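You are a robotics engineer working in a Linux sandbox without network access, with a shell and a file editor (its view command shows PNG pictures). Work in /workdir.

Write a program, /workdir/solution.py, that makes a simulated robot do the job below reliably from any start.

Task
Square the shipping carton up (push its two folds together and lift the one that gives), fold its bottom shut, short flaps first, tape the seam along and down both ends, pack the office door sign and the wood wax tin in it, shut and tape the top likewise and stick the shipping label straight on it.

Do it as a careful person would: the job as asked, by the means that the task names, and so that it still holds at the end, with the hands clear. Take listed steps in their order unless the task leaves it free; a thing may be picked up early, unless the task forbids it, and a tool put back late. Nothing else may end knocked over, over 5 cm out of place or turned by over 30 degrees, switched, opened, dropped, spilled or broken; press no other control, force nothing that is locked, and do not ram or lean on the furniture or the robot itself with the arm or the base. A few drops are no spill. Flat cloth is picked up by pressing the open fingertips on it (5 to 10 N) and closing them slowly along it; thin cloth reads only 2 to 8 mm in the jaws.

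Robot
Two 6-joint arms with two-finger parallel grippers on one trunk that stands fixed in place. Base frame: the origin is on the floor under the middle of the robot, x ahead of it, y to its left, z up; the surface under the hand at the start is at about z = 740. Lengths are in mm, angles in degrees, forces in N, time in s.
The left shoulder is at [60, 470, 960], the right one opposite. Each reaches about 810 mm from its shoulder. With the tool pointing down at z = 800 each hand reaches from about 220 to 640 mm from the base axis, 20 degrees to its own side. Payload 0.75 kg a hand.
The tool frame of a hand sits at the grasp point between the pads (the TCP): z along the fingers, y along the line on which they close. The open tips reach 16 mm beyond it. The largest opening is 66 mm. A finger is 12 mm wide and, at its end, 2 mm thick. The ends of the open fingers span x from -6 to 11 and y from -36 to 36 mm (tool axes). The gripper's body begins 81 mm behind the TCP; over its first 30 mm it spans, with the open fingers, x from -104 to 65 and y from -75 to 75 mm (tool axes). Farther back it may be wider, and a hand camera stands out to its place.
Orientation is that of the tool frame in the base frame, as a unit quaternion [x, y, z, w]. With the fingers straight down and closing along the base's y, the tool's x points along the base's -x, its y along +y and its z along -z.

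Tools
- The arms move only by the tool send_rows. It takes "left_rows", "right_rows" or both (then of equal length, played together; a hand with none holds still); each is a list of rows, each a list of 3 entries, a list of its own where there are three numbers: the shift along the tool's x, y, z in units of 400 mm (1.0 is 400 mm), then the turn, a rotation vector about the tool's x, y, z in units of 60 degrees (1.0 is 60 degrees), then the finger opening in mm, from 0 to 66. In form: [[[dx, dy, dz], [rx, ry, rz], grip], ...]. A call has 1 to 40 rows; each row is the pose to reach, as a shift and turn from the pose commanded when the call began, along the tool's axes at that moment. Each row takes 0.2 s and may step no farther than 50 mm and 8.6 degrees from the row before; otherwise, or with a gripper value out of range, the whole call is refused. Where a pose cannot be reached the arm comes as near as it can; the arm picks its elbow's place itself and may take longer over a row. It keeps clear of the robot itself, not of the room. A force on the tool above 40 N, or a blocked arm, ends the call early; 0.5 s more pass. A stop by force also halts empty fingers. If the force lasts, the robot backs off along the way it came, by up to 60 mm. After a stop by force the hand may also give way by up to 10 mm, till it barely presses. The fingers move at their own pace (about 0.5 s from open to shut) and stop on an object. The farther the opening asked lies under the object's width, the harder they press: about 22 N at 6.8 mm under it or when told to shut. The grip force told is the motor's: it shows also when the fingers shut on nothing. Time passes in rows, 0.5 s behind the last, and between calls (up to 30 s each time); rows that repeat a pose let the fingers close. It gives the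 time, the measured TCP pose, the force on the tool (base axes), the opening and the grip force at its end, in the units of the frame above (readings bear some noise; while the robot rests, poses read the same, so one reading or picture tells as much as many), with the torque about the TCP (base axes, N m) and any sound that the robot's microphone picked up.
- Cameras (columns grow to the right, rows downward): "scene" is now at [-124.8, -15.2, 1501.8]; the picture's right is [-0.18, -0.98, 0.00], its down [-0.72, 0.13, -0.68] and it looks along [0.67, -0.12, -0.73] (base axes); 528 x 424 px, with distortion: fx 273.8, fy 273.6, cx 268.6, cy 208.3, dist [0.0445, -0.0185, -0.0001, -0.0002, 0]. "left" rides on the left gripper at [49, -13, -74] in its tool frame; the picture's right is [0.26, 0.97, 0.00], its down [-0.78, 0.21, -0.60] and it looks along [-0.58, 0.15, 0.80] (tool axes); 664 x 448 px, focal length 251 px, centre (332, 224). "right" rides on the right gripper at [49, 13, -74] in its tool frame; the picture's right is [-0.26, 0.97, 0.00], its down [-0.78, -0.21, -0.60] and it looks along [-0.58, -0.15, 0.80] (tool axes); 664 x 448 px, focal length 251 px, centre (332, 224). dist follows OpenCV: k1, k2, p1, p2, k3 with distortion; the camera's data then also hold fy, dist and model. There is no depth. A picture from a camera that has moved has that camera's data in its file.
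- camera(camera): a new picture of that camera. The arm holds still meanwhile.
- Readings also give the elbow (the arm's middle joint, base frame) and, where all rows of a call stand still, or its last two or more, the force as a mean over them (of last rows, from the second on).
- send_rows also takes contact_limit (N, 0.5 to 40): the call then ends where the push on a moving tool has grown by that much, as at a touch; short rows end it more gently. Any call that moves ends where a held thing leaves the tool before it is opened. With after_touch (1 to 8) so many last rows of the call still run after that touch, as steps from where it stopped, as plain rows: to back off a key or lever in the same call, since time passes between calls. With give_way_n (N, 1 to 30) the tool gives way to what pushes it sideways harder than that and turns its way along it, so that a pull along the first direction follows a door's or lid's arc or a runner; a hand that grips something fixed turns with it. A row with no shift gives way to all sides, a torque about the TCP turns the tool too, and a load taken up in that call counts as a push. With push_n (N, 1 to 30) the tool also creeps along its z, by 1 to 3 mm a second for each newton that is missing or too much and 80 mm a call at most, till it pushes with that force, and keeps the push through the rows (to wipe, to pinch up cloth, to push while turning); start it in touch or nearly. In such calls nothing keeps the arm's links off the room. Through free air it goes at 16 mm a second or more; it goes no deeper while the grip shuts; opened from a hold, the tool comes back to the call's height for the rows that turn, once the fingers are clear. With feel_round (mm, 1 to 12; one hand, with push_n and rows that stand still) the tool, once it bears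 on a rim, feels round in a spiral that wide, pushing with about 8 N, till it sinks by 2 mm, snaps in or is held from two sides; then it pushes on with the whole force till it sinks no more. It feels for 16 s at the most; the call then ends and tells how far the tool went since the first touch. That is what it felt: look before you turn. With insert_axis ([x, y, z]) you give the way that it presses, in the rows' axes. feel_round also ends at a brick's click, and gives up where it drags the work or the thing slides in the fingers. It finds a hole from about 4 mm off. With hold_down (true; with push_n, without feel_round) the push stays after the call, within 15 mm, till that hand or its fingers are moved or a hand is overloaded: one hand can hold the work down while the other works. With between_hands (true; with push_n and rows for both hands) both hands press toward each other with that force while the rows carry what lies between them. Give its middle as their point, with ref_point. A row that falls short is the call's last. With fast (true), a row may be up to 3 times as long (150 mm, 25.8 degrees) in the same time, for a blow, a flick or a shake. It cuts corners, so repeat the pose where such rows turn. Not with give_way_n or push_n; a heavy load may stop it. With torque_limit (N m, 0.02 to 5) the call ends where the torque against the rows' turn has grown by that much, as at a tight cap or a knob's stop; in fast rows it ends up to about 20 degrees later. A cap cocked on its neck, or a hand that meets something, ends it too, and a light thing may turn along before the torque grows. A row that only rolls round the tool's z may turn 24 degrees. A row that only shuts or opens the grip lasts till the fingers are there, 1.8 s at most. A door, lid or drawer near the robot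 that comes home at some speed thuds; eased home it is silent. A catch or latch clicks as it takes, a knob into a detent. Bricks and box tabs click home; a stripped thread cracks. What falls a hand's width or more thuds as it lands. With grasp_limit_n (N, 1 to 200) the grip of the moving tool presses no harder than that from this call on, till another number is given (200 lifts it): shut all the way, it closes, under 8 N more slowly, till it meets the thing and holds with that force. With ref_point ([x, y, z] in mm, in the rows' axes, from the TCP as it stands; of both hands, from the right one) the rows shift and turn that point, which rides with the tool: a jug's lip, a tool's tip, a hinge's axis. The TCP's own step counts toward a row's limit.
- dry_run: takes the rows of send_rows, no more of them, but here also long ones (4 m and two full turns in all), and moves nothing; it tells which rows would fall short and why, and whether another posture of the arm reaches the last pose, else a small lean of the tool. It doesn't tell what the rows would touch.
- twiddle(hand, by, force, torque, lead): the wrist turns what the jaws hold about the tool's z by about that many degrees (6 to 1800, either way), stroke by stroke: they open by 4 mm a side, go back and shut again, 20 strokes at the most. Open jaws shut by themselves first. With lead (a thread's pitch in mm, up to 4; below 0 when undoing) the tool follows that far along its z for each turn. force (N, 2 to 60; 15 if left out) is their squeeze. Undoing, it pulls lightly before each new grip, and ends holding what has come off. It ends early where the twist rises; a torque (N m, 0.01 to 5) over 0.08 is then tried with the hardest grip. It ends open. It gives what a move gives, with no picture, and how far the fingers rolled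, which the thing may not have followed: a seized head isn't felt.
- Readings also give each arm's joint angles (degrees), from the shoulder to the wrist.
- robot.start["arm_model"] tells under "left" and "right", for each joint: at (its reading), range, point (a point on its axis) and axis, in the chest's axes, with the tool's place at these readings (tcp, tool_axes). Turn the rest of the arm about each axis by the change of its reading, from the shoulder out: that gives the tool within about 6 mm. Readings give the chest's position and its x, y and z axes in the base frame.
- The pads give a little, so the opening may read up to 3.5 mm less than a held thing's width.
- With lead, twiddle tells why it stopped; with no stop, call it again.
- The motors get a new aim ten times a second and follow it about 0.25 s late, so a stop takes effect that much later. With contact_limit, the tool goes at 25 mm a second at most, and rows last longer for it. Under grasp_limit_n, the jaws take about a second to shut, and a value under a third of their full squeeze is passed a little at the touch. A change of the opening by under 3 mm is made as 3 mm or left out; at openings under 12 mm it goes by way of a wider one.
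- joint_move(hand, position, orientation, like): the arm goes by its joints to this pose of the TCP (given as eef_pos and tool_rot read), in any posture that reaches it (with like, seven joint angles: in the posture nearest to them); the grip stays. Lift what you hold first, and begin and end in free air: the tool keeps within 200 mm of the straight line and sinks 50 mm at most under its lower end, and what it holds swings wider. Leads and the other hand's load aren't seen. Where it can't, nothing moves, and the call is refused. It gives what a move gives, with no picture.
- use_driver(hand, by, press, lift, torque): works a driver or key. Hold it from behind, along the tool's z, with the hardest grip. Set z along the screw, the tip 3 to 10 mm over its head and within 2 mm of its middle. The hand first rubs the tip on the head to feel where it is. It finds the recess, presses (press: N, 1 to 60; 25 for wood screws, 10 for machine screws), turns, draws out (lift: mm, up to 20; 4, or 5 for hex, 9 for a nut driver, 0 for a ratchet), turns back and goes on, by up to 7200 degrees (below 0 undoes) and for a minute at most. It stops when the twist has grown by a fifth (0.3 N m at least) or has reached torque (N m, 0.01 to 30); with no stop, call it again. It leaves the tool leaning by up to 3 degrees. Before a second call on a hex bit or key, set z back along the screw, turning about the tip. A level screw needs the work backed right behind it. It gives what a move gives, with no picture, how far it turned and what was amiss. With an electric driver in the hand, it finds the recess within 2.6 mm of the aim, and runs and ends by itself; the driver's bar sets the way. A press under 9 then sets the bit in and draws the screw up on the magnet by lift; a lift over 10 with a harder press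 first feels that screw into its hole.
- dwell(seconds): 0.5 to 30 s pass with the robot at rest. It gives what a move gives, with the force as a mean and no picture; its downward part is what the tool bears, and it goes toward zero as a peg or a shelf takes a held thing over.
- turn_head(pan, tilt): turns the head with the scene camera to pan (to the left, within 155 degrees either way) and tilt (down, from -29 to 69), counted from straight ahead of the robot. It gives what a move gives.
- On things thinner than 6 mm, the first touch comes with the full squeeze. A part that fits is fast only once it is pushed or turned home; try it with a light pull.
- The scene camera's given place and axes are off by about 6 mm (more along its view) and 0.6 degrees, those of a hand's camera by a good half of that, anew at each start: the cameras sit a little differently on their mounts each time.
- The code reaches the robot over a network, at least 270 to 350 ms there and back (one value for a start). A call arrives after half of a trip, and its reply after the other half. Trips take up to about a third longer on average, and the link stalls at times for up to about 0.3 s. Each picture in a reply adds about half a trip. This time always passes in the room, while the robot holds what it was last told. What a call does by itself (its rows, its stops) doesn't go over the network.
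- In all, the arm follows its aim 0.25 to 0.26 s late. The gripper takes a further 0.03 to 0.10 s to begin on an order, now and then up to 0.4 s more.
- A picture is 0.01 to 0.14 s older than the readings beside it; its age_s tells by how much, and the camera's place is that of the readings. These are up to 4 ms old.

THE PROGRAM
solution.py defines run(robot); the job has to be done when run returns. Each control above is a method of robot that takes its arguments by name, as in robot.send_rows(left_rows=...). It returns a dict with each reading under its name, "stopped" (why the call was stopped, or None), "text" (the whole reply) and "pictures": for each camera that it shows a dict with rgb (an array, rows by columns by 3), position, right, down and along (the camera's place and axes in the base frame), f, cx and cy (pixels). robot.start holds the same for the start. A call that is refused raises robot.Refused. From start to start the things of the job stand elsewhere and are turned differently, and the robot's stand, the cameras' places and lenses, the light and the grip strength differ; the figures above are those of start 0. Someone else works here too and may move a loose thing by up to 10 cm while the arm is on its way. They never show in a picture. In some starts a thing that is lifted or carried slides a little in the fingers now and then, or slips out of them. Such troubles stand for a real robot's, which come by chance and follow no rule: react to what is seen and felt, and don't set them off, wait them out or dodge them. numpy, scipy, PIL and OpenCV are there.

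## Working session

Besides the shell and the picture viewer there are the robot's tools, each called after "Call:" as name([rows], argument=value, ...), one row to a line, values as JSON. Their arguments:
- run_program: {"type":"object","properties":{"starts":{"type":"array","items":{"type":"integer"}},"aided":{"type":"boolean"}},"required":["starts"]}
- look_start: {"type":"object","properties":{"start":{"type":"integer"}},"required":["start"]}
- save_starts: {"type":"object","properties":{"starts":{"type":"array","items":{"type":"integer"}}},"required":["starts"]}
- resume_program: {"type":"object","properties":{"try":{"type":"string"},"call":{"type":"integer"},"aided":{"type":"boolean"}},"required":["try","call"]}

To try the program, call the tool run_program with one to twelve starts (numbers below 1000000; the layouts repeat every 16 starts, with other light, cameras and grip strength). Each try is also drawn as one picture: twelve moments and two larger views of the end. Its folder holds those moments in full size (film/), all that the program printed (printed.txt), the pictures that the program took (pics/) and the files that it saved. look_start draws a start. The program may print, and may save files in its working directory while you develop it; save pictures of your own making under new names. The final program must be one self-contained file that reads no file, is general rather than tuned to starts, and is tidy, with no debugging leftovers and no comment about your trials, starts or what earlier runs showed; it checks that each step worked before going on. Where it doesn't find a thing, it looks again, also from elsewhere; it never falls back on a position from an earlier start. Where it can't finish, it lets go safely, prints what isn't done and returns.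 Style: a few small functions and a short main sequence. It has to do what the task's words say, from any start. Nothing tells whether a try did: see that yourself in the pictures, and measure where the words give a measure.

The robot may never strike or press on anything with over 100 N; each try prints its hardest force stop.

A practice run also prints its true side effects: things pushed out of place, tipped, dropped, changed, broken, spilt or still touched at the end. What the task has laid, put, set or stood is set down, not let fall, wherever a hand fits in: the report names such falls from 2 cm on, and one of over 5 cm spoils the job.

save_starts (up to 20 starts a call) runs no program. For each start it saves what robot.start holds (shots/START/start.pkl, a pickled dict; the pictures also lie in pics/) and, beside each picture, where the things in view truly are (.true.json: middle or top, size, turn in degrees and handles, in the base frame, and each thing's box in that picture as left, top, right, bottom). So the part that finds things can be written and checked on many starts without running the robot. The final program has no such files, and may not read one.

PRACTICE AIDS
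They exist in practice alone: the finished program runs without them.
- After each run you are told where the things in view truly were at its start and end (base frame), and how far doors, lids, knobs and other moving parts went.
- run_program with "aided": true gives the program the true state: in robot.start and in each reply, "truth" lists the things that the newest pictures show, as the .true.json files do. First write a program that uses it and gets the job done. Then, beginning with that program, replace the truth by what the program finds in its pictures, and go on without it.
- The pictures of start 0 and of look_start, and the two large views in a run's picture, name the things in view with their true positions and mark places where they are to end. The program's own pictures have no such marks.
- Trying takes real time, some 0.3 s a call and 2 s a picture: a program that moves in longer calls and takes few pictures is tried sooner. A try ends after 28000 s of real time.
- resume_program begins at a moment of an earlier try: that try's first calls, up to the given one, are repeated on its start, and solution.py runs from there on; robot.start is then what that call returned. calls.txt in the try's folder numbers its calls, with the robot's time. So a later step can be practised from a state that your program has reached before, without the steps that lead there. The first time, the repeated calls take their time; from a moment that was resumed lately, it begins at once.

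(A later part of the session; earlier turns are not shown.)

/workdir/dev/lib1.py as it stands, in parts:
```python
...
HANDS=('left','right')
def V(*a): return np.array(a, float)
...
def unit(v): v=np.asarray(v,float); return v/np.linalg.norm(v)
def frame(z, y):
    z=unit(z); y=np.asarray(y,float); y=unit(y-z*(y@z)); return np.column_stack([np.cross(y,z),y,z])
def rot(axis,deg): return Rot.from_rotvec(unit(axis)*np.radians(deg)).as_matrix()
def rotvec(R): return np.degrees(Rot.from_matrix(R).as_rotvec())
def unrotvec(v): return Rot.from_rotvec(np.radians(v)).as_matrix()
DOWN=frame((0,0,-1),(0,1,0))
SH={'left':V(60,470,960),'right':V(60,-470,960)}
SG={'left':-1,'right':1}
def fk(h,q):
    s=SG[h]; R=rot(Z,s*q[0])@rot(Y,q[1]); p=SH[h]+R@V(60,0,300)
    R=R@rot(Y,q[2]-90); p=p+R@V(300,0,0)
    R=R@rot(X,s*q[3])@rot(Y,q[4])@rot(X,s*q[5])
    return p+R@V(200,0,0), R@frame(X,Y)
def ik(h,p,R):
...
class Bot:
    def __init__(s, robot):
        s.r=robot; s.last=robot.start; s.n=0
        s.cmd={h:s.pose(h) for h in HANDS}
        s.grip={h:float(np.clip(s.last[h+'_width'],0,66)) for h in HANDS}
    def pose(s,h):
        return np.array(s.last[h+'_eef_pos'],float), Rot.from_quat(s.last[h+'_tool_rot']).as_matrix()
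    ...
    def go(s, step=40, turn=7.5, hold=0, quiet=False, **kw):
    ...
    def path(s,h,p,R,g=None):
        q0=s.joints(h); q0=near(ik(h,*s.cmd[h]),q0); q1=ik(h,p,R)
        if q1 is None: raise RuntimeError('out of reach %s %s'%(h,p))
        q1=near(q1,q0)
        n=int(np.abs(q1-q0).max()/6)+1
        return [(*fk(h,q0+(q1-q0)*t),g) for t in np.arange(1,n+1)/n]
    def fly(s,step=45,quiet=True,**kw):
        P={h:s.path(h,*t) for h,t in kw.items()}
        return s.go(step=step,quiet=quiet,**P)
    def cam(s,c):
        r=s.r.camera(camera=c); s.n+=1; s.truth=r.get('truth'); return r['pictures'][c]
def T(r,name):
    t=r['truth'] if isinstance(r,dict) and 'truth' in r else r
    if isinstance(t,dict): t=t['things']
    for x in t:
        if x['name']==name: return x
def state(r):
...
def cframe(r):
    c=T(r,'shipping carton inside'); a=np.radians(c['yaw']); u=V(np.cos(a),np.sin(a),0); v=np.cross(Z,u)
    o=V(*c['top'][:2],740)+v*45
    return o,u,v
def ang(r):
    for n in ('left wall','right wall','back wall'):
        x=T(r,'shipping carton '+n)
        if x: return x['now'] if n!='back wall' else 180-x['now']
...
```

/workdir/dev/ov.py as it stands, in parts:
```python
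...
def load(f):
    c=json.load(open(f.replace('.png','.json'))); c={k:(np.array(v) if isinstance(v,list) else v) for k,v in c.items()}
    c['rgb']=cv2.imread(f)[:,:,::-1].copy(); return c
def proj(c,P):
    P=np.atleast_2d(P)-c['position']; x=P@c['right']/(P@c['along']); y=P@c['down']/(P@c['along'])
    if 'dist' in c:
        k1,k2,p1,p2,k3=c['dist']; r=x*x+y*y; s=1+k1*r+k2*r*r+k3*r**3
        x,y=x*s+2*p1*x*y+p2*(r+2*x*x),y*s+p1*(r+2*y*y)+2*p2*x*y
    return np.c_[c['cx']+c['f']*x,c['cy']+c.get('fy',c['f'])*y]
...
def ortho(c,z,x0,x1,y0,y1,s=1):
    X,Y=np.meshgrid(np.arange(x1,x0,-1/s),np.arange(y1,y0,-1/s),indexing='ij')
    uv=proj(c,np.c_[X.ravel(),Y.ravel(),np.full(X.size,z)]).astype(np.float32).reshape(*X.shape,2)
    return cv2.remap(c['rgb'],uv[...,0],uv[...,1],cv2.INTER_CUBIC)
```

```bash
cd /workdir; cut -c1-140 runs/009*/printed.txt | head -40; python3 dev/show.py - - 4 .6
```

```text
#2 5s r cmd [ 460.7 -131.9  751. ] err [-0.7  1.3 18.8] [ 0.1  0.2 -0.3] F [-1.1, -0.3, 1.5] w 65.8 stopped in row 2 (right hand): the force
#3 7s r cmd [ 400.  -110.6  767.8] err [ 7.8 -2.3  2.2] [ 0.1 -0.3 -0. ] F [5.6, 2.2, 3.3] w 66.1 
     i[368, -45, 818] y-82 tNone [412, -38, 742] y-82 t0 Bw=178 fbf=0 lw=2 Bbf=0 lbf=0 ftf=0 Btf=0 ltf=0
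--- 0 12 [ 43.4  35.6 109.1  68.1  21.5 -10.4] [  5.8  33.6 113.6  49.1  46.  -41.3]
[365.8  90.3 757.4] [ 420.7 -325.6  761.3]
#9 19s l cmd [367.9  75.4 753.4] err [1.7 4.  3.6] [ 0.  -0.2  0.2] F [-4.4, 7.7, 6.3] w 0.0 
#9 19s r cmd [ 417.9 -305.8  760.3] err [ 2.7 -1.1  1.3] [-0.4 -0.8  0.2] F [-1.1, -0.8, -0.1] w 12.2 
#10 21s l cmd [369.   67.5 753.4] err [3.9 8.8 3.1] [ 0.4 -0.   0.6] F [-7.1, 13.7, 10.6] w 0.0 
#10 21s r cmd [ 415.1 -286.   764.3] err [  7.1 -19.1  -3.8] [-1.  -0.4 -1.6] F [-1.9, -10.7, 5.0] w 10.7 
     i[368, -41, 819] y-82 tNone [413, -34, 742] y-82 t0 lw=2 lbf=0 Bw=178 fbf=0 Bbf=0 ltf=0 ftf=0 Btf=0
#11 23s l cmd [370.1  59.6 753.4] err [ 6.4 15.6  3. ] [0.6 0.2 0.9] F [-12.2, 22.5, 18.3] w 0.0 
#11 23s r cmd [ 412.3 -266.2  768.3] err [ 16.2 -39.7  -7.7] [-1.9 -0.8 -4. ] F [-0.1, -18.4, 1.3] w 9.3 
     i[373, -42, 819] y-81 tNone [417, -36, 742] y-81 t0 lw=2 lbf=0 Bw=178 fbf=0 Bbf=0 ltf=0 ftf=0 Btf=0
#12 25s r cmd [ 412.3 -266.2  788.3] err [ 19.7 -38.4  -8. ] [-2.  -1.3 -4.7] F [3.4, -16.6, -1.7] w 9.3 
     i[376, -43, 819] y-81 tNone [420, -36, 742] y-81 t0 lw=10 lbf=0 Bw=170 fbf=0 ltf=0 Bbf=0 ftf=0 Btf=0
/workdir/runs/009_start11 3
```

```bash
cd /workdir && python3 - <<'E'
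s=open('dev/lib1.py').read()
s=s.replace("    def pose(s,h):",'''        s.S={}; s.log={}
        if globals().get('RESUME'):
            import pickle,base64
            s.__dict__.update(pickle.loads(base64.b64decode(RESUME)))
    def mark(s):
        import pickle
        s.log[s.n]=pickle.dumps({k:getattr(s,k) for k in ('cmd','grip','S','n')})
        pickle.dump(s.log,open('states.pkl','wb'))
    def pose(s,h):''',1)
s=s.replace("            extra=[","            s.mark()\n            extra=[")
s=s.replace("s.truth=r.get('truth');","s.truth=r.get('truth'); s.mark();")
s=s.replace("s.r=robot; s.last=robot.start; s.n=0","s.r=robot; s.last=robot.start; s.n=0\n        if 'left_eef_pos' not in s.last: s.last=robot.dwell(seconds=.5); s.extra=1")
s=s.replace("    def mark(s):","        s.n+=getattr(s,'extra',0)\n    def mark(s):")
open('dev/lib1.py','w').write(s)
E
cat > dev/mk.py <<'E'
import sys,glob,pickle,base64
# mk.py main.py [run call]
a=sys.argv[1:]
src=open('/workdir/dev/lib1.py').read()+open('/workdir/dev/'+a[0]).read()
if len(a)>1:
    run=sorted(glob.glob('/workdir/runs/'+a[1]+'*'))[-1]
    src+='\nRESUME=%r\n'%base64.b64encode(pickle.load(open(run+'/states.pkl','rb'))[int(a[2])]).decode()
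    print(run)
open('/workdir/solution.py','w').write(src)
E
cat > dev/e1.py <<'E'
def run(robot):
    b=Bot(robot); r=robot.start
    o,u,v=cframe(r)
    P=lambda a,bb,z:o+u*a+v*bb+Z*z
    u0=unit(V(np.cos(np.radians(-82)),np.sin(np.radians(-82)),0)); v0=np.cross(Z,u0)
    RL=rot(v0,-33)@frame(-Z,-u0); RR=rot(v0,33)@frame(-Z,-u0)
    b.cmd={'left':(V(370.1,59.6,753.4),RL),'right':(V(412.3,-266.2,788.3),RR)}; b.grip={'left':0,'right':12}; b.n=12
    pr,_=b.pose('right'); pl,_=b.pose('left')
    a0=np.radians(ang(r)); H=pr-u*150*np.cos(a0)-Z*150*np.sin(a0)
    arc=lambda a,rr:(H+u*rr*np.cos(np.radians(a))+Z*(rr*np.sin(np.radians(a))+4),)
    r=b.go(right=[arc(15,125),arc(20,130),arc(25,135)],step=6); state(r)
    r=b.go(left=(pl+u*4,),right=[arc(35,138),arc(45,140)],step=8); state(r)
    RL2=rot(v,-43)@frame(-Z,-u)
    r=b.go(left=(pl+u*4+RL[:,2]*16-RL2[:,2]*16,RL2),right=[arc(55,140),arc(65,140)],step=8); state(r); b.cam('scene')
    r=b.go(right=[arc(80,140),arc(92,140)],step=8); state(r); b.cam('scene')
    r=b.go(right=[arc(70,145),arc(50,165)],step=8); state(r); b.cam('scene')
    r=robot.dwell(seconds=5); b.n+=1; state(r)
E
python3 dev/mk.py e1.py
```

```text
(no output)
```

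Call:
resume_program(try="009_start11", call=12, aided=true)

```text
start 11: the program ran to its end; ended at 46 s after 9 calls; force stops 0; side effects: order box left is still touched; order sign is still touched; picture: runs/010_start11/film.png
truly, at the start (base frame, mm): shipping carton middle [456.0, -57.0, 742.0], turned -79.0 degrees; office door sign middle [393.0, 158.0, 752.0], turned 173.0 degrees; shipping carton inside top [412.0, -65.0, 818.0], turned -79.0 degrees; wood wax tin middle [447.0, 309.0, 753.0], turned -99.0 degrees; shipping label middle [560.0, 192.0, 815.0], turned -80.0 degrees; shipping carton left bottom flap middle [366.0, -39.0, 748.0], turned to 0.0 degrees (shut 90.0, open 0.0); label feeder middle [585.0, 196.0, 777.0], turned -80.0 degrees; shipping carton front bottom flap middle [368.0, -74.0, 742.0], turned to 0.0 degrees (shut 90.0, open 0.0); shipping carton back bottom flap middle [397.0, -221.0, 751.0], turned to 0.0 degrees (shut 90.0, open 0.0); shipping carton left wall middle [449.0, -22.0, 748.0], turned to 2.0 degrees (shut 90.0, open 0.0); shipping carton back wall middle [484.0, -204.0, 751.0], turned to 178.0 degrees (shut 90.0, open 0.0); shipping carton left top flap middle [532.0, -6.0, 748.0], turned to 0.0 degrees (shut 90.0, open 0.0); shipping carton front top flap middle [543.0, -40.0, 742.0], turned to 0.0 degrees (shut 90.0, open 0.0)
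truly, at the end (base frame, mm): shipping carton middle [422.0, -37.0, 743.0], turned -82.0 degrees; office door sign middle [393.0, 157.0, 752.0], turned 173.0 degrees; shipping carton inside top [378.0, -43.0, 819.0], turned -82.0 degrees; wood wax tin middle [447.0, 309.0, 753.0], turned -99.0 degrees; shipping label middle [560.0, 192.0, 815.0], turned -80.0 degrees; shipping carton left wall middle [416.0, 13.0, 790.0], turned to 35.6 degrees (shut 90.0, open 0.0); shipping carton left bottom flap middle [332.0, 1.0, 790.0], turned to 0.0 degrees (shut 90.0, open 0.0); shipping carton right wall middle [446.0, -207.0, 785.0], turned to 35.6 degrees (shut 90.0, open 0.0); shipping carton back wall middle [439.0, -158.0, 833.0], turned to 144.4 degrees (shut 90.0, open 0.0); shipping carton right bottom flap middle [362.0, -219.0, 785.0], turned to -0.0 degrees (shut 90.0, open 0.0); shipping carton back bottom flap middle [351.0, -170.0, 833.0], turned to 0.0 degrees (shut 90.0, open 0.0); shipping carton left top flap middle [500.0, 24.0, 790.0], turned to 0.0 degrees (shut 90.0, open 0.0); shipping carton front bottom flap middle [335.0, -49.0, 743.0], turned to 0.6 degrees (shut 90.0, open 0.0); shipping carton right top flap middle [530.0, -196.0, 785.0], turned to -0.0 degrees (shut 90.0, open 0.0); shipping carton back top flap middle [527.0, -146.0, 833.0], turned to 0.0 degrees (shut 90.0, open 0.0); shipping carton front top flap middle [510.0, -24.0, 743.0], turned to 0.1 degrees (shut 90.0, open 0.0)
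truly, parts that move: shipping carton left bottom flap turns from 90 (shut) to 0 (open) degrees: 0 at the start, 0 to 0 on the way, 0 at the end; shipping carton front bottom flap turns from 90 (shut) to 0 (open) degrees: 0 at the start, 0 to 0.6 on the way, 0.6 at the end; shipping carton back bottom flap turns from 90 (shut) to 0 (open) degrees: 0 at the start, 0 to 0 on the way, 0 at the end; shipping carton left wall turns from 90 (shut) to 0 (open) degrees: 2 at the start, 2 to 92.1 on the way, 35.6 at the end; shipping carton back wall turns from 90 (shut) to 0 (open) degrees: 178 at the start, 88 to 178 on the way, 144.4 at the end; shipping carton left top flap turns from 90 (shut) to 0 (open) degrees: 0 at the start, 0 to 0 on the way, 0 at the end; shipping carton front top flap turns from 90 (shut) to 0 (open) degrees: 0 at the start, 0 to 0.1 on the way, 0.1 at the end; shipping carton back top flap turns from 90 (shut) to 0 (open) degrees: 0 at the start, 0 to 0 on the way, 0 at the end
#13 28s r cmd [ 427.9 -279.3  816.5] err [  7.8 -20.4  -7.9] [-0.1 -0.  -1.9] F [0.6, -8.3, -1.4] w 11.0 
     i[379, -45, 819] y-81 tNone [423, -37, 742] y-81 t0 lw=21 lbf=0 Bw=159 fbf=0 ltf=0 Bbf=0 ftf=0 Btf=0
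#14 30s l cmd [379.   70.7 756.1] err [4.6 5.8 0.1] [ 0.5 -0.1  0.9] F [-1.5, 4.6, 4.8] w 0.0 
#14 30s r cmd [ 424.2 -256.3  858.4] err [  7.1 -16.2  -6.3] [ 0.   0.2 -1.3] F [0.2, -6.9, 0.0] w 11.6 
     i[380, -42, 819] y-81 tNone [424, -35, 742] y-81 t0 lw=41 lbf=0 Bw=139 ltf=0 fbf=0 Bbf=0 ftf=0 Btf=0
#15 32s l cmd [378.5  72.9 754.4] err [11.2  1.  10.2] [-0.4 -1.6  1. ] F [-0.2, 5.4, 15.5] w 0.0 
#15 32s r cmd [ 418.  -216.9  886.3] err [  8.6 -14.1  -1.3] [ 0.4 -0.3 -1.3] F [-1.1, -6.5, 5.3] w 11.9 
     i[382, -43, 821] y-81 tNone [426, -34, 744] y-81 t1 lw=64 lbf=0 Bw=116 ltf=0 fbf=0 Bbf=0 ftf=0 Btf=0
#17 36s r cmd [ 408.  -153.7  899.4] err [  6.3 -10.7   2.4] [ 0.5 -0.6 -0.7] F [-1.5, -5.9, 4.8] w 11.9 
     i[382, -44, 822] y-81 tNone [425, -35, 745] y-81 t2 lw=92 lbf=0 rbf=-0 ltf=0 Bw=88 fbf=1 Bbf=0 ftf=0 Btf=0
#19 40s r cmd [ 425.3 -263.2  885.8] err [ 2.3  1.8 -3.6] [0.6 0.  0.5] F [2.6, 1.2, -0.9] w 12.2 
     i[379, -43, 819] y-82 tNone [423, -36, 743] y-82 t0 lw=36 lbf=0 Bw=144 rbf=-0 Bbf=0 ltf=0 fbf=1 Btf=0 ftf=0
     i[378, -43, 819] y-82 tNone [423, -37, 743] y-82 t0 lw=36 lbf=0 Bw=144 rbf=-0 Bbf=0 ltf=0 fbf=1 Btf=0 ftf=0
```

```bash
cd /workdir; cat runs/010*/calls.txt | tail -12 | tr '\n' ';'; python3 dev/show.py - -3: 3 .7
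```

```text
10 20.8 s send_rows;11 22.6 s send_rows;12 24.9 s send_rows;13 27.7 s send_rows;14 29.9 s send_rows;15 32.4 s send_rows;16 32.7 s camera;17 35.5 s send_rows;18 35.8 s camera;19 39.8 s send_rows;20 40.1 s camera;21 46.1 s dwell;/workdir/runs/010_start11 3
```

View /tmp/m.png

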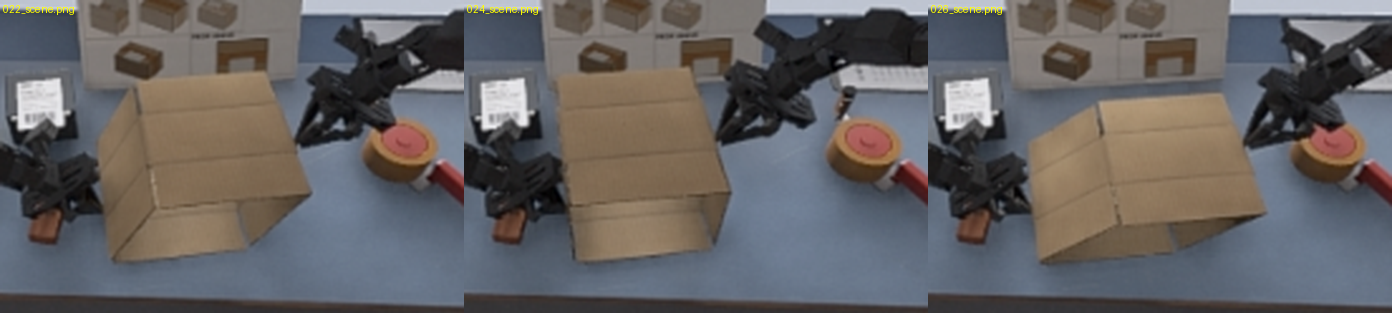

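```bash
cd /workdir && cat >> dev/lib1.py <<'E'
CAMP={'left':V(49,-13,-74),'right':V(49,13,-74)}
CAMR={'left':np.column_stack([V(.26,.97,0),V(-.78,.21,-.6),V(-.58,.15,.8)]),'right':np.column_stack([V(-.26,.97,0),V(-.78,-.21,-.6),V(-.58,-.15,.8)])}
def view(h,at,R,dist,px=(332,120)):
    d=unit(CAMR[h]@V((px[0]-332)/251,(px[1]-224)/251,1))
    return at-R@d*dist-R@CAMP[h],R,66
def okq(q): return q is not None and -100<q[1]<66 and 25<q[2]<165 and abs(q[3])<165 and -95<q[4]<120 and abs(q[5])<165
PARK={'left':(V(230,400,1000),DOWN,66),'right':(V(230,-420,1000),DOWN,66)}
E
cat > dev/e2.py <<'E'
def run(robot):
    import pickle
    b=Bot(robot); r=robot.start; rng=np.random.default_rng(0)
    o,u,v=cframe(r); c=o+u*75; out=[]
    b.fly(**PARK); out.append(('scene',b.cam('scene'),b.last))
    for h in HANDS:
        L=[]
        while len(L)<16:
            R=unrotvec(V(*rng.uniform(-40,40,2),0))@rot(Z,rng.uniform(-120,120))@DOWN
            t=view(h,c+u*(rng.uniform(-90,0) if h=='left' else rng.uniform(0,80))+v*rng.uniform(-40,40),R,rng.uniform(230,360),(332,90))
            q=ik(h,*t[:2])
            if okq(q) and t[0][2]>850 and q[4]>15 and abs(q[3])<110 and t[0][0]<560 and t[0][0]>220: L.append((q[5],t))
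        L=[t for _,t in sorted(L,key=lambda a:a[0])]; L=L[::2]+L[1::2][::-1]
        for t in L:
            b.fly(**{h:t}); out.append((h,b.cam(h),b.last))
        t=L[-1]
        for d in (V(30,30,30),V(-30,-30,-30)):
            b.go(quiet=True,**{h:[(t[0]+d,t[1]@unrotvec(d/4)),t]}); out.append((h,b.cam(h),b.last))
        b.fly(**{h:PARK[h]})
    pickle.dump((robot.start,out),open('cal.pkl','wb'))
E
python3 dev/mk.py e2.py
```

```text
(no output)
```

Call:
run_program(starts=[8,12,9], aided=true)

```text
start 8: the program ran to its end; ended at 143 s after 82 calls; force stops 0; side effects: none; picture: runs/011_start8/film.png
truly, at the start (base frame, mm): shipping carton middle [401.0, -87.0, 742.0], turned -72.0 degrees; office door sign middle [406.0, 142.0, 752.0], turned -7.0 degrees; shipping carton inside top [358.0, -101.0, 818.0], turned -72.0 degrees; wood wax tin middle [423.0, 258.0, 753.0], turned -49.0 degrees; shipping label middle [599.0, 179.0, 815.0], turned -117.0 degrees; shipping carton left bottom flap middle [309.0, -80.0, 748.0], turned to 0.0 degrees (shut 90.0, open 0.0); shipping carton front bottom flap middle [316.0, -115.0, 742.0], turned to 0.0 degrees (shut 90.0, open 0.0); shipping carton left wall middle [390.0, -54.0, 748.0], turned to 2.0 degrees (shut 90.0, open 0.0); shipping carton left top flap middle [470.0, -27.0, 748.0], turned to 0.0 degrees (shut 90.0, open 0.0); shipping carton back bottom flap middle [363.0, -257.0, 751.0], turned to 0.0 degrees (shut 90.0, open 0.0); shipping carton front top flap middle [485.0, -59.0, 742.0], turned to 0.0 degrees (shut 90.0, open 0.0); shipping carton back wall middle [448.0, -229.0, 751.0], turned to 178.0 degrees (shut 90.0, open 0.0); label feeder middle [622.0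, 167.0, 777.0], turned -117.0 degrees; shipping carton back top flap middle [532.0, -202.0, 751.0], turned to 0.0 degrees (shut 90.0, open 0.0)
truly, at the end (base frame, mm): office door sign middle [406.0, 142.0, 752.0], turned -7.0 degrees; shipping carton inside top [358.0, -101.0, 818.0], turned -72.0 degrees; wood wax tin middle [423.0, 258.0, 753.0], turned -49.0 degrees; shipping label middle [599.0, 179.0, 815.0], turned -117.0 degrees; shipping carton back bottom flap middle [363.0, -257.0, 751.0], turned to 0.0 degrees (shut 90.0, open 0.0); shipping carton back wall middle [448.0, -229.0, 751.0], turned to 178.0 degrees (shut 90.0, open 0.0); red tape gun middle [507.0, -455.0, 769.0], turned -4.0 degrees; shipping carton front bottom flap middle [316.0, -115.0, 742.0], turned to 0.0 degrees (shut 90.0, open 0.0); shipping carton left bottom flap middle [309.0, -80.0, 748.0], turned to 0.0 degrees (shut 90.0, open 0.0); shipping carton back top flap middle [532.0, -202.0, 751.0], turned to 0.0 degrees (shut 90.0, open 0.0)
truly, parts that move: shipping carton left bottom flap turns from 90 (shut) to 0 (open) degrees: 0 at the start, 0 to 0 on the way, 0 at the end; shipping carton front bottom flap turns from 90 (shut) to 0 (open) degrees: 0 at the start, 0 to 0 on the way, 0 at the end; shipping carton left wall turns from 90 (shut) to 0 (open) degrees: 2 at the start, 2 to 2 on the way, 2 at the end; shipping carton left top flap turns from 90 (shut) to 0 (open) degrees: 0 at the start, 0 to 0 on the way, 0 at the end; shipping carton back bottom flap turns from 90 (shut) to 0 (open) degrees: 0 at the start, 0 to 0 on the way, 0 at the end; shipping carton front top flap turns from 90 (shut) to 0 (open) degrees: 0 at the start, 0 to 0 on the way, 0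 at the end; shipping carton back wall turns from 90 (shut) to 0 (open) degrees: 178 at the start, 178 to 178 on the way, 178 at the end; shipping carton back top flap turns from 90 (shut) to 0 (open) degrees: 0 at the start, 0 to 0 on the way, 0 at the end
   ! ['left hand out of reach, approached as far as the arm can: row 2 (row 2: the arm is stretched; short by 3.0 mm and 1.0 degrees)']

start 12: the program ran to its end; ended at 145 s after 81 calls; force stops 0; side effects: none; picture: runs/011_start12/film.png
truly, at the start (base frame, mm): shipping carton middle [420.0, -105.0, 742.0], turned -90.0 degrees; office door sign middle [384.0, 41.0, 752.0], turned 176.0 degrees; shipping carton inside top [375.0, -105.0, 818.0], turned -90.0 degrees; wood wax tin middle [342.0, 157.0, 753.0], turned -52.0 degrees; shipping label middle [520.0, 160.0, 815.0], turned -90.0 degrees; shipping carton back wall middle [420.0, -255.0, 751.0], turned to 178.0 degrees (shut 90.0, open 0.0); shipping carton back bottom flap middle [331.0, -255.0, 751.0], turned to 0.0 degrees (shut 90.0, open 0.0); shipping carton back top flap middle [509.0, -255.0, 751.0], turned to 0.0 degrees (shut 90.0, open 0.0); shipping carton front bottom flap middle [331.0, -105.0, 742.0], turned to 0.0 degrees (shut 90.0, open 0.0); shipping carton left wall middle [420.0, -70.0, 748.0], turned to 2.0 degrees (shut 90.0, open 0.0); shipping carton front top flap middle [509.0, -105.0, 742.0], turned to 0.0 degrees (shut 90.0, open 0.0); shipping carton left bottom flap middle [335.0, -70.0, 748.0], turned to 0.0 degrees (shut 90.0, open 0.0); shipping carton left top flap middle [505.0, -70.0, 748.0], turned to 0.0 degrees (shut 90.0, open 0.0); label feeder middle [546.0, 160.0, 777.0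], turned -90.0 degrees; red tape gun middle [439.0, -516.0, 769.0], turned 10.0 degrees; leaflet middle [779.0, -180.0, 873.0], turned -90.0 degrees
truly, at the end (base frame, mm): office door sign middle [384.0, 41.0, 752.0], turned 176.0 degrees; shipping carton inside top [375.0, -105.0, 818.0], turned -90.0 degrees; wood wax tin middle [342.0, 157.0, 753.0], turned -52.0 degrees; shipping label middle [520.0, 160.0, 815.0], turned -90.0 degrees; shipping carton back bottom flap middle [331.0, -255.0, 751.0], turned to 0.0 degrees (shut 90.0, open 0.0); red tape gun middle [439.0, -516.0, 769.0], turned 10.0 degrees; shipping carton back wall middle [420.0, -255.0, 751.0], turned to 178.0 degrees (shut 90.0, open 0.0); shipping carton back top flap middle [509.0, -255.0, 751.0], turned to 0.0 degrees (shut 90.0, open 0.0); shipping carton front bottom flap middle [331.0, -105.0, 742.0], turned to 0.0 degrees (shut 90.0, open 0.0); shipping carton left bottom flap middle [335.0, -70.0, 748.0], turned to 0.0 degrees (shut 90.0, open 0.0)
truly, parts that move: shipping carton back wall turns from 90 (shut) to 0 (open) degrees: 178 at the start, 178 to 178 on the way, 178 at the end; shipping carton back bottom flap turns from 90 (shut) to 0 (open) degrees: 0 at the start, 0 to 0 on the way, 0 at the end; shipping carton back top flap turns from 90 (shut) to 0 (open) degrees: 0 at the start, 0 to 0 on the way, 0 at the end; shipping carton front bottom flap turns from 90 (shut) to 0 (open) degrees: 0 at the start, 0 to 0 on the way, 0 at the end; shipping carton left wall turns from 90 (shut) to 0 (open) degrees: 2 at the start, 2 to 2 on the way, 2 at the end; shipping carton front top flap turns from 90 (shut) to 0 (open) degrees: 0 at the start, 0 to 0 on the way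, 0 at the end; shipping carton left bottom flap turns from 90 (shut) to 0 (open) degrees: 0 at the start, 0 to 0 on the way, 0 at the end; shipping carton left top flap turns from 90 (shut) to 0 (open) degrees: 0 at the start, 0 to 0 on the way, 0 at the end

start 9: the program ran to its end; ended at 137 s after 82 calls; force stops 0; side effects: none; picture: runs/011_start9/film.png
truly, at the start (base frame, mm): shipping carton middle [415.0, -100.0, 742.0], turned -73.0 degrees; office door sign middle [335.0, 72.0, 752.0], turned 10.0 degrees; shipping carton inside top [373.0, -113.0, 818.0], turned -73.0 degrees; wood wax tin middle [390.0, 204.0, 753.0], turned 66.0 degrees; shipping label middle [545.0, 128.0, 815.0], turned -69.0 degrees; shipping carton left bottom flap middle [324.0, -92.0, 748.0], turned to 0.0 degrees (shut 90.0, open 0.0); shipping carton front bottom flap middle [330.0, -126.0, 742.0], turned to 0.0 degrees (shut 90.0, open 0.0); shipping carton left wall middle [405.0, -67.0, 748.0], turned to 2.0 degrees (shut 90.0, open 0.0); shipping carton back bottom flap middle [374.0, -270.0, 751.0], turned to 0.0 degrees (shut 90.0, open 0.0); shipping carton back wall middle [459.0, -244.0, 751.0], turned to 178.0 degrees (shut 90.0, open 0.0); shipping carton left top flap middle [486.0, -42.0, 748.0], turned to 0.0 degrees (shut 90.0, open 0.0); shipping carton front top flap middle [500.0, -74.0, 742.0], turned to 0.0 degrees (shut 90.0, open 0.0); shipping carton back top flap middle [544.0, -218.0, 751.0], turned to 0.0 degrees (shut 90.0, open 0.0); label feeder middle [569.0, 138.0, 777.0], turned -69.0 degrees; red tape gun middle [476.0, -457.0, 769.0], turned 11.0 degrees
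truly, at the end (base frame, mm): office door sign middle [335.0, 72.0, 752.0], turned 10.0 degrees; shipping carton inside top [373.0, -113.0, 818.0], turned -73.0 degrees; wood wax tin middle [390.0, 204.0, 753.0], turned 66.0 degrees; shipping label middle [545.0, 128.0, 815.0], turned -69.0 degrees; shipping carton back bottom flap middle [374.0, -270.0, 751.0], turned to 0.0 degrees (shut 90.0, open 0.0); red tape gun middle [476.0, -457.0, 769.0], turned 11.0 degrees; shipping carton back wall middle [459.0, -244.0, 751.0], turned to 178.0 degrees (shut 90.0, open 0.0); shipping carton front bottom flap middle [330.0, -126.0, 742.0], turned to 0.0 degrees (shut 90.0, open 0.0); shipping carton left bottom flap middle [324.0, -92.0, 748.0], turned to 0.0 degrees (shut 90.0, open 0.0); shipping carton back top flap middle [544.0, -218.0, 751.0], turned to 0.0 degrees (shut 90.0, open 0.0)
truly, parts that move: shipping carton left bottom flap turns from 90 (shut) to 0 (open) degrees: 0 at the start, 0 to 0 on the way, 0 at the end; shipping carton front bottom flap turns from 90 (shut) to 0 (open) degrees: 0 at the start, 0 to 0 on the way, 0 at the end; shipping carton left wall turns from 90 (shut) to 0 (open) degrees: 2 at the start, 2 to 2 on the way, 2 at the end; shipping carton back bottom flap turns from 90 (shut) to 0 (open) degrees: 0 at the start, 0 to 0 on the way, 0 at the end; shipping carton back wall turns from 90 (shut) to 0 (open) degrees: 178 at the start, 178 to 178 on the way, 178 at the end; shipping carton left top flap turns from 90 (shut) to 0 (open) degrees: 0 at the start, 0 to 0 on the way, 0 at the end; shipping carton front top flap turns from 90 (shut) to 0 (open) degrees: 0 at the start, 0 to 0 on the way, 0 at the end; shipping carton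 back top flap turns from 90 (shut) to 0 (open) degrees: 0 at the start, 0 to 0 on the way, 0 at the end
```

```bash
cd /workdir; ls runs; tail -1 runs/01[123]*/calls.txt
```

```text
002_start12
003_start12
004_start12
005_start1
006_start1
007_start11
008_start11
009_start11
010_start11
011_start12
011_start8
011_start9tail: option used in invalid context -- 1
```

```bash
cd /workdir && cat > dev/cal.py <<'E'
import sys,pickle; sys.path.insert(0,'/workdir/dev')
exec(open('/workdir/dev/lib1.py').read())
from ov import proj
from scipy.optimize import least_squares
from scipy.ndimage import map_coordinates, gaussian_filter1d
def moved(c,x):
    R=unrotvec(x[3:]); d=dict(c); d['position']=c['position']+x[:3]
    for k in ('right','down','along'): d[k]=R@c[k]
    return d
def outline(cu,cv):
    S=[]
    S.append(((-110,-45),(-110,45),(-1,0),0 if cu<-110 else 8))
    S.append(((260,-48),(260,48),(1,0),5 if cu>260 else 13))
    for s in (-1,1):
        S.append(((-107,s*55),(-107,s*120),(-1,0),0 if cu<-110 else 8))
        S.append(((257,s*55),(257,s*122),(1,0),5 if cu>260 else 13))
        if cv*s>126: S.append(((-104,s*126.5),(104,s*126.5),(0,s),0)); S.append(((116,s*126.5),(254,s*126.5),(0,s),6))
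        else: S.append(((-104,s*126.5),(35,s*126.5),(0,s),4)); S.append(((46,s*126.5),(254,s*126.5),(0,s),13))
    P=[];N=[];K=[]
    for a,b,n,z in S:
        for t in np.linspace(0,1,int(np.hypot(a[0]-b[0],a[1]-b[1])/6)):
            P.append([a[0]+(b[0]-a[0])*t,a[1]+(b[1]-a[1])*t,z]); N.append([*n,0]); K.append(0)
    for s in (-1,1):
        for u in np.arange(50,255,8): P.append([u,s*51,13]); N.append([0,1,0]); K.append(1)
        for u in np.arange(-100,35,8): P.append([u,s*47.5,10]); N.append([0,1,0]); K.append(1)
        for v in np.arange(58,120,6): P.append([40,s*v,11]); N.append([1,0,0]); K.append(1)
    return np.array(P),np.array(N),np.array(K)
def fit(c,o,u,v,x0=None):
    B=np.column_stack([u,v,Z]); cp=B.T@(c['position']-o)
    P,N,K=outline(*cp[:2]); P=o+P@B.T; N=N@B.T
    im=cv2.GaussianBlur(c['rgb'].astype(np.float32),(0,0),.8); tan=(im[...,0]-im[...,2])/(im[...,0]+im[...,2]+20); lum=np.log(im.mean(2)+5)
    x=np.zeros(6) if x0 is None else x0
    for rad in (40,25,12,6,4,4):
        cc=moved(c,x); a=proj(cc,P); t=proj(cc,P+np.cross(Z,N))-a; n=np.c_[t[:,1],-t[:,0]]; n/=np.linalg.norm(n,axis=1)[:,None]
        n*=np.sign(((proj(cc,P+N)-a)*n).sum(1))[:,None]
        s=np.arange(-rad-5,rad+5.1,.5); q=a[:,None]+n[:,None]*s[None,:,None]
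        f=lambda I:map_coordinates(I,[q[...,1],q[...,0]],order=1,cval=np.nan)
        T_,L=f(tan),f(lum); g=-gaussian_filter1d(T_,2,axis=1,order=1)*4
        inn,out=np.roll(T_,8,1),np.roll(T_,-8,1)
        g=np.where((inn>.15)&(out<.0)&(np.roll(L,-8,1)>3.9),g,0)
        val=gaussian_filter1d(L,3,axis=1,order=2)*60*((inn>.15)&(out>.15))
        sc=np.nan_to_num(np.where(K[:,None]==0,g,val*(rad<=6)))[:,10:-10]; k=sc.argmax(1); ok=(sc.max(1)>.1)&(k>0)&(k<sc.shape[1]-1)&((P-cc['position'])@cc['along']>50)
        m=a+n*s[10:-10][k][:,None]
        res=lambda x:np.r_[((proj(moved(c,x),P[ok])-m[ok])*n[ok]).sum(1),x[:3]/10,x[3:]/5]
        r=least_squares(res,x,loss='cauchy',f_scale=max(rad/6,.6)); x=r.x
    e=res(x)[:-6]; J=r.jac
    return x,(np.abs(e)<1).sum(),np.median(np.abs(e)) if len(e) else 9,np.sqrt(np.diag(np.linalg.inv(J.T@J))),(P[ok],m[ok],n[ok],e)
if __name__=='__main__':
  for st in (8,12,9):
    start,out=pickle.load(open(f'/workdir/runs/011_start{st}/cal.pkl','rb'))
    tr=start['truth']; a=V(*T(tr,'shipping carton left top flap')['centre'])+V(*T(tr,'shipping carton left bottom flap')['centre']); bb=V(*T(tr,'shipping carton back wall')['centre'])
    u=bb-a/2; u[2]=0; u=unit(u); v=np.cross(Z,u); o=(a/2+u*35+bb-u*150)/2; o[2]=740
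    D=[]
    for h,c,r in out:
        if h=='scene': continue
        x,n,e,sd,obs=fit(c,o,u,v)
        tcp=np.array(r[h+'_eef_pos']); dt=c['position']+x[:3]+unrotvec(x[3:])@(tcp-c['position'])-tcp
        q=r[h+'_joint angles']; D.append((h,c,r,x,n,obs))
        if st==12: print(h[0],np.array([q[0],q[1],*q[3:]]).round().astype(int),'tcp',dt,'rot',x[3:],n,'%.2f'%e,'sd %.1f'%sd[:3].max())
    pickle.dump(D,open(f'/tmp/cal{st}.pkl','wb'))
E
python3 dev/cal.py
```

```text
l [ 40  58  31  32  82 -79] tcp [-0.9 -0.3 -6.3] rot [-0.3 -1.  -1.6] 199 0.47 sd 0.8
l [ 54  51  32   5  82 -59] tcp [-0.9  1.1 -5.6] rot [ 0.2 -1.  -1.2] 212 0.48 sd 1.7
l [ 60  41  60   6  54 -48] tcp [ 0.1 -0.7 -8. ] rot [-0.1 -1.1 -1.1] 178 0.48 sd 1.0
l [ 71  56  39 -24  65  65] tcp [ 0.6  0.2 -3.4] rot [ 1.  -0.6 -0.8] 142 0.27 sd 1.1
l [49 41 67 20 48 67] tcp [-2.8 -1.9 -6.6] rot [ 0.5 -0.9 -1.5] 103 0.48 sd 1.4
l [ 81  27 100 -72  34  95] tcp [ 4.9  0.5 -2. ] rot [ 0.4 -1.2 -1.1] 191 0.38 sd 0.8
l [ 73  34  89 -63  30 105] tcp [ 2.8 -0.8 -3.6] rot [ 0.6 -1.2 -0.6] 151 0.48 sd 0.7
l [ 62  34  95 -60  17 123] tcp [ 4.2 -1.3 -6.8] rot [ 0.5 -1.2 -0.9] 99 0.54 sd 1.7
l [ 52  31  85  16  32 143] tcp [-1.7 -7.4 -4.6] rot [ 1.7 -0.7 -1.8] 107 0.41 sd 1.3
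l [ 60  38  72   3  38 111] tcp [-3.5 -1.4 -8. ] rot [ 0.5 -1.5 -1.4] 126 0.44 sd 1.1
l [ 61  41  60 -14  56 104] tcp [-1.4  1.  -6.9] rot [ 0.6 -1.  -1.3] 103 0.50 sd 1.5
l [46 59 36 29 68 95] tcp [-3.9 -2.6 -5.3] rot [ 0.4 -1.1 -1.6] 102 0.53 sd 1.0
l [ 68  20  94 -21  33  66] tcp [ 2.1  0.1 -7.5] rot [ 0.4 -1.  -1.2] 179 0.49 sd 1.1
l [ 42  45  43  28  76 -33] tcp [-1.4  0.1 -7.1] rot [ 0.  -1.1 -1.5] 217 0.13 sd 1.3
l [ 42  37  66  34  54 -48] tcp [-0.8 -1.  -7.3] rot [ 0.  -1.1 -1.6] 209 0.37 sd 1.0
l [ 52  23  95  32  28 -72] tcp [-1.2 -2.6 -8.6] rot [-0.2 -1.2 -1.3] 211 0.48 sd 0.8
l [ 52  23  95  31  29 -72] tcp [-1.2 -2.7 -8.4] rot [-0.2 -1.2 -1.3] 201 0.47 sd 1.0
l [ 52  23  96  32  28 -73] tcp [-0.9 -2.7 -8.2] rot [-0.2 -1.1 -1.3] 196 0.47 sd 0.9
r [   2   36   82   37   83 -109] tcp [ -42.9 -165.3   18.5] rot [  3.6 -12.9  -4.5] 81 0.39 sd 5.8
r [  17   24   84   20   73 -104] tcp [-67.1 -56.7  18.4] rot [  3.2 -16.5  -5. ] 87 0.42 sd 4.2
r [ 26  29  68   8  88 -60] tcp [-91.8 -57.5  -0.6] rot [  5.6 -20.9  -3.3] 77 0.49 sd 4.0
r [ 30 -18 137   8  28 -21] tcp [-39.7  -8.9 -41.3] rot [  5.7 -12.3  -3.4] 72 0.44 sd 2.0
r [ 24  12 106  17  48  13] tcp [-0.9 -4.2  1.3] rot [ 3.3 -0.6 -6. ] 124 0.10 sd 1.2
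r [ -5  53  49  37 115  49] tcp [-4.6 -1.   0.4] rot [-0.9  0.5 -4.9] 167 0.45 sd 1.2
r [ 58  29  88 -33  80  80] tcp [-10.2  -0.8  -4.4] rot [ 4.3 -1.2 -3.5] 126 0.12 sd 1.1
r [ 51  14  98 -25  64 110] tcp [-10.1   3.9  -4.2] rot [ 4.  -0.6 -4.2] 139 0.47 sd 1.3
r [ 11  47  59  33 101 111] tcp [-4.7  4.9  5.2] rot [-0.5 -0.4 -5. ] 146 0.49 sd 1.7
r [ 33   9 106   0  62 100] tcp [-9.1  1.  -1.3] rot [ 3.4 -1.7 -5.3] 119 0.12 sd 2.3
r [ 46  28  81 -18  76  53] tcp [-6.5  0.7 -0.5] rot [ 3.9 -1.1 -4.7] 127 0.03 sd 1.1
r [ 66  28  93 -42  79  26] tcp [-6.2  0.9 -3.2] rot [ 4.9 -0.2 -3.6] 148 0.04 sd 1.0
r [ 43   9 111 -15  53  -5] tcp [-4.3  1.5 -0.3] rot [ 4.3 -1.2 -5.1] 164 0.39 sd 0.8
r [ 20 -12 147  66  17 -45] tcp [ -0.  -12.   -0.1] rot [ 2.5  0.6 -6.4] 122 0.40 sd 2.7
r [ 15  11 110  30  52 -92] tcp [-49.8 -55.5 -12.4] rot [  4.6 -14.4  -4.3] 70 0.40 sd 6.0
r [  22   13  109   24   47 -108] tcp [-49.3 -39.8  -4.2] rot [  3.5 -14.   -5.4] 65 0.42 sd 3.8
r [  23   13  108   23   47 -107] tcp [-58.4 -40.5  -7.7] rot [  3.8 -16.4  -5.1] 69 0.51 sd 4.3
r [  22   14  110   24   47 -108] tcp [-50.8 -24.8  -8.5] rot [  3.2 -15.1  -5.4] 60 0.53 sd 2.7
```

```bash
cd /workdir && cat > dev/cal2.py <<'E'
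import sys; sys.path.insert(0,'/workdir/dev')
from cal import *
def grav(h,q):
    def U(q):
        s=SG[h]; R=rot(Z,s*q[0])@rot(Y,q[1]); e=R@V(60,0,300); R2=R@rot(Y,q[2]-90); w=e+R2@V(300,0,0); p,Rt=fk(h,q); p=p-SH[h]
        return 9.81e-3*(.8*(e*.75)[2]+.32*(e+R2@V(100,0,0))[2]+.5*(e+R2@V(250,0,0))[2]+.12*(w+Rt[:,2]*46)[2]+.95*(p-Rt[:,2]*105-Rt[:,0]*15)[2])
    return np.array([-(U(q+d*.01)-U(q))/np.radians(.01) for d in np.eye(6)])
def pred(h,r,x,c):
    p,R=np.array(r[h+'_eef_pos']),Rot.from_quat(r[h+'_tool_rot']).as_matrix()
    q=r[h+'_joint angles']; q=V(q[0],q[1],*q[3:])
    p0,R0=fk(h,q); p1,R1=fk(h,q+x[:6]+x[12:18]*grav(h,q))
    D=R1@R0.T; Dm=D@R@unrotvec(x[9:12])@R.T
    cp=p+(p1-p0)+D@(c['position']-p+R@x[6:9])
    return np.r_[cp-c['position'],rotvec(Dm)]
if __name__=='__main__':
  for st in (8,12,9):
    start,out=pickle.load(open(f'/workdir/runs/011_start{st}/cal.pkl','rb'))
    tr=start['truth']; a=V(*T(tr,'shipping carton left top flap')['centre'])+V(*T(tr,'shipping carton left bottom flap')['centre']); bb=V(*T(tr,'shipping carton back wall')['centre'])
    u=bb-a/2; u[2]=0; u=unit(u); v=np.cross(Z,u); o=(a/2+u*35+bb-u*150)/2; o[2]=740
    for h in HANDS:
        D=[list(d) for d in pickle.load(open(f'/tmp/cal{st}.pkl','rb')) if d[0]==h]
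        x=np.zeros(18); sig=np.r_[[5]*6,[3]*3,[.4]*3,[.01,.2,.2,1,1,2]]
        good=[d for d in D if np.abs(d[3][3:]).max()<8 and np.abs(d[3][:3]).max()<25]
        for it in range(2):
            res=lambda x:np.r_[np.concatenate([(pred(h,d[2],x,d[1])-d[3])/V(1,1,1,.2,.2,.2) for d in good]),x/sig]
            x=least_squares(res,x,loss='soft_l1').x
            if it==0:
                for d in D: d[3],d[4]=fit(d[1],o,u,v,pred(h,d[2],x,d[1]))[:2]
                good=[d for d in D if np.abs((d[3]-pred(h,d[2],x,d[1]))[3:]).max()<3]
        e=np.array([pred(h,d[2],x,d[1])-d[3] for d in good])
        with np.printoptions(precision=2): print(st,h,len(good),'off',x[:6],'cam',x[6:12],'k',x[12:],'\n     rms',e.std(0))
        pickle.dump((x,good),open(f'/tmp/calfit{st}{h}.pkl','wb'))
E
python3 dev/cal2.py
```

```text
8 left 17 off [ 0.35 -0.91  0.65  1.13 -2.81  2.28] cam [ 4.31 -2.09 -0.82 -0.38 -0.27 -0.01] k [-0.   -0.11  0.44  1.26 -1.61 -0.71] 
     rms [1.75 4.22 2.5  0.87 0.41 0.29]
8 right 17 off [ 0.79 -0.66  0.72 -1.66 -1.16  1.87] cam [ 0.39  0.37  3.75 -0.02 -0.45  0.01] k [ 0.   -0.01 -0.01  0.15  0.18 -0.14] 
     rms [1.85 2.51 1.67 0.38 0.44 0.21]
12 left 18 off [ 0.11 -0.2  -1.26 -0.23  0.18 -1.42] cam [ 1.69  1.26  9.16 -0.06 -0.45 -0.01] k [-0.   -0.04  0.42  0.62 -0.54 -2.5 ] 
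     rms [1.5  1.47 1.42 0.29 0.24 0.24]
12 right 11 off [-0.01 -2.09  1.46  2.06 -2.58  4.48] cam [-0.09 -4.56  0.91 -0.2  -0.37  0.06] k [ 0.    0.08  0.1   0.35 -0.25 -1.93] 
     rms [1.75 2.73 1.51 0.31 0.4  0.22]
9 left 14 off [ 1.36  1.82 -0.22 -3.79  0.88  3.93] cam [ 5.68  0.88 -3.58 -0.05 -0.2  -0.05] k [-0.   -0.17  0.03  0.68 -0.63  0.06] 
     rms [2.11 1.73 2.24 0.35 0.41 0.18]
9 right 16 off [-0.8   0.43 -1.09  1.46  2.07 -1.63] cam [-2.52  2.65  3.84 -0.48 -0.06 -0.05] k [-0.   -0.05  0.13 -0.15 -0.46 -2.5 ] 
     rms [1.74 2.12 1.75 0.32 0.39 0.17]
```

```bash
cd /workdir && cat > dev/g1.py <<'E'
import sys; sys.path.insert(0,'/workdir/dev')
from cal2 import *
from ov import load,ortho,unproj
def corr(f,h,st):
    c=load(f); x,good=pickle.load(open(f'/tmp/calfit{st}{h}.pkl','rb'))
    r0,c0=good[0][2],good[0][1]; p0,R0=np.array(r0[h+'_eef_pos']),Rot.from_quat(r0[h+'_tool_rot']).as_matrix()
    C=lambda c:np.column_stack([c['right'],c['down'],c['along']])
    R=Rot.from_matrix(C(c)@(R0.T@C(c0)).T).as_matrix(); p=c['position']-R@R0.T@(c0['position']-p0)
    q=ik(h,p,R); r={h+'_eef_pos':p,h+'_tool_rot':Rot.from_matrix(R).as_quat(),h+'_joint angles':[q[0],q[1],0,*q[2:]]}
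    return moved(c,pred(h,r,x,c))
if __name__=='__main__':
    out=[]
    for f,z in (('002_start12/pics/011_right',793),('003_start12/pics/015_right',793),('002_start12/pics/009_right',783),('002_start12/pics/009_right',742)):
        c=corr('/workdir/runs/'+f+'.png','right',12)
        im=ortho(c,z,270,620,-620,-420,2.4)
        for x in range(300,620,50): cv2.line(im,(0,int((620-x)*2.4)),(500,int((620-x)*2.4)),(0,255,0),1); cv2.putText(im,str(x),(0,int((620-x)*2.4)),0,.4,(255,255,0))
        for y in range(-600,-420,50): cv2.line(im,(int((-420-y)*2.4),0),(int((-420-y)*2.4),900),(0,255,0),1); cv2.putText(im,str(y),(int((-420-y)*2.4),12),0,.4,(255,255,0))
        out.append(im); print(c['position'])
    cv2.imwrite('/tmp/m.png',np.hstack(out)[:,:,::-1])
E
python3 dev/g1.py
```

```text
[ 390.  -484.3  935. ]
[ 516.9 -484.3  937.5]
[ 368.2 -483.7 1012.8]
[ 368.2 -483.7 1012.8]
```

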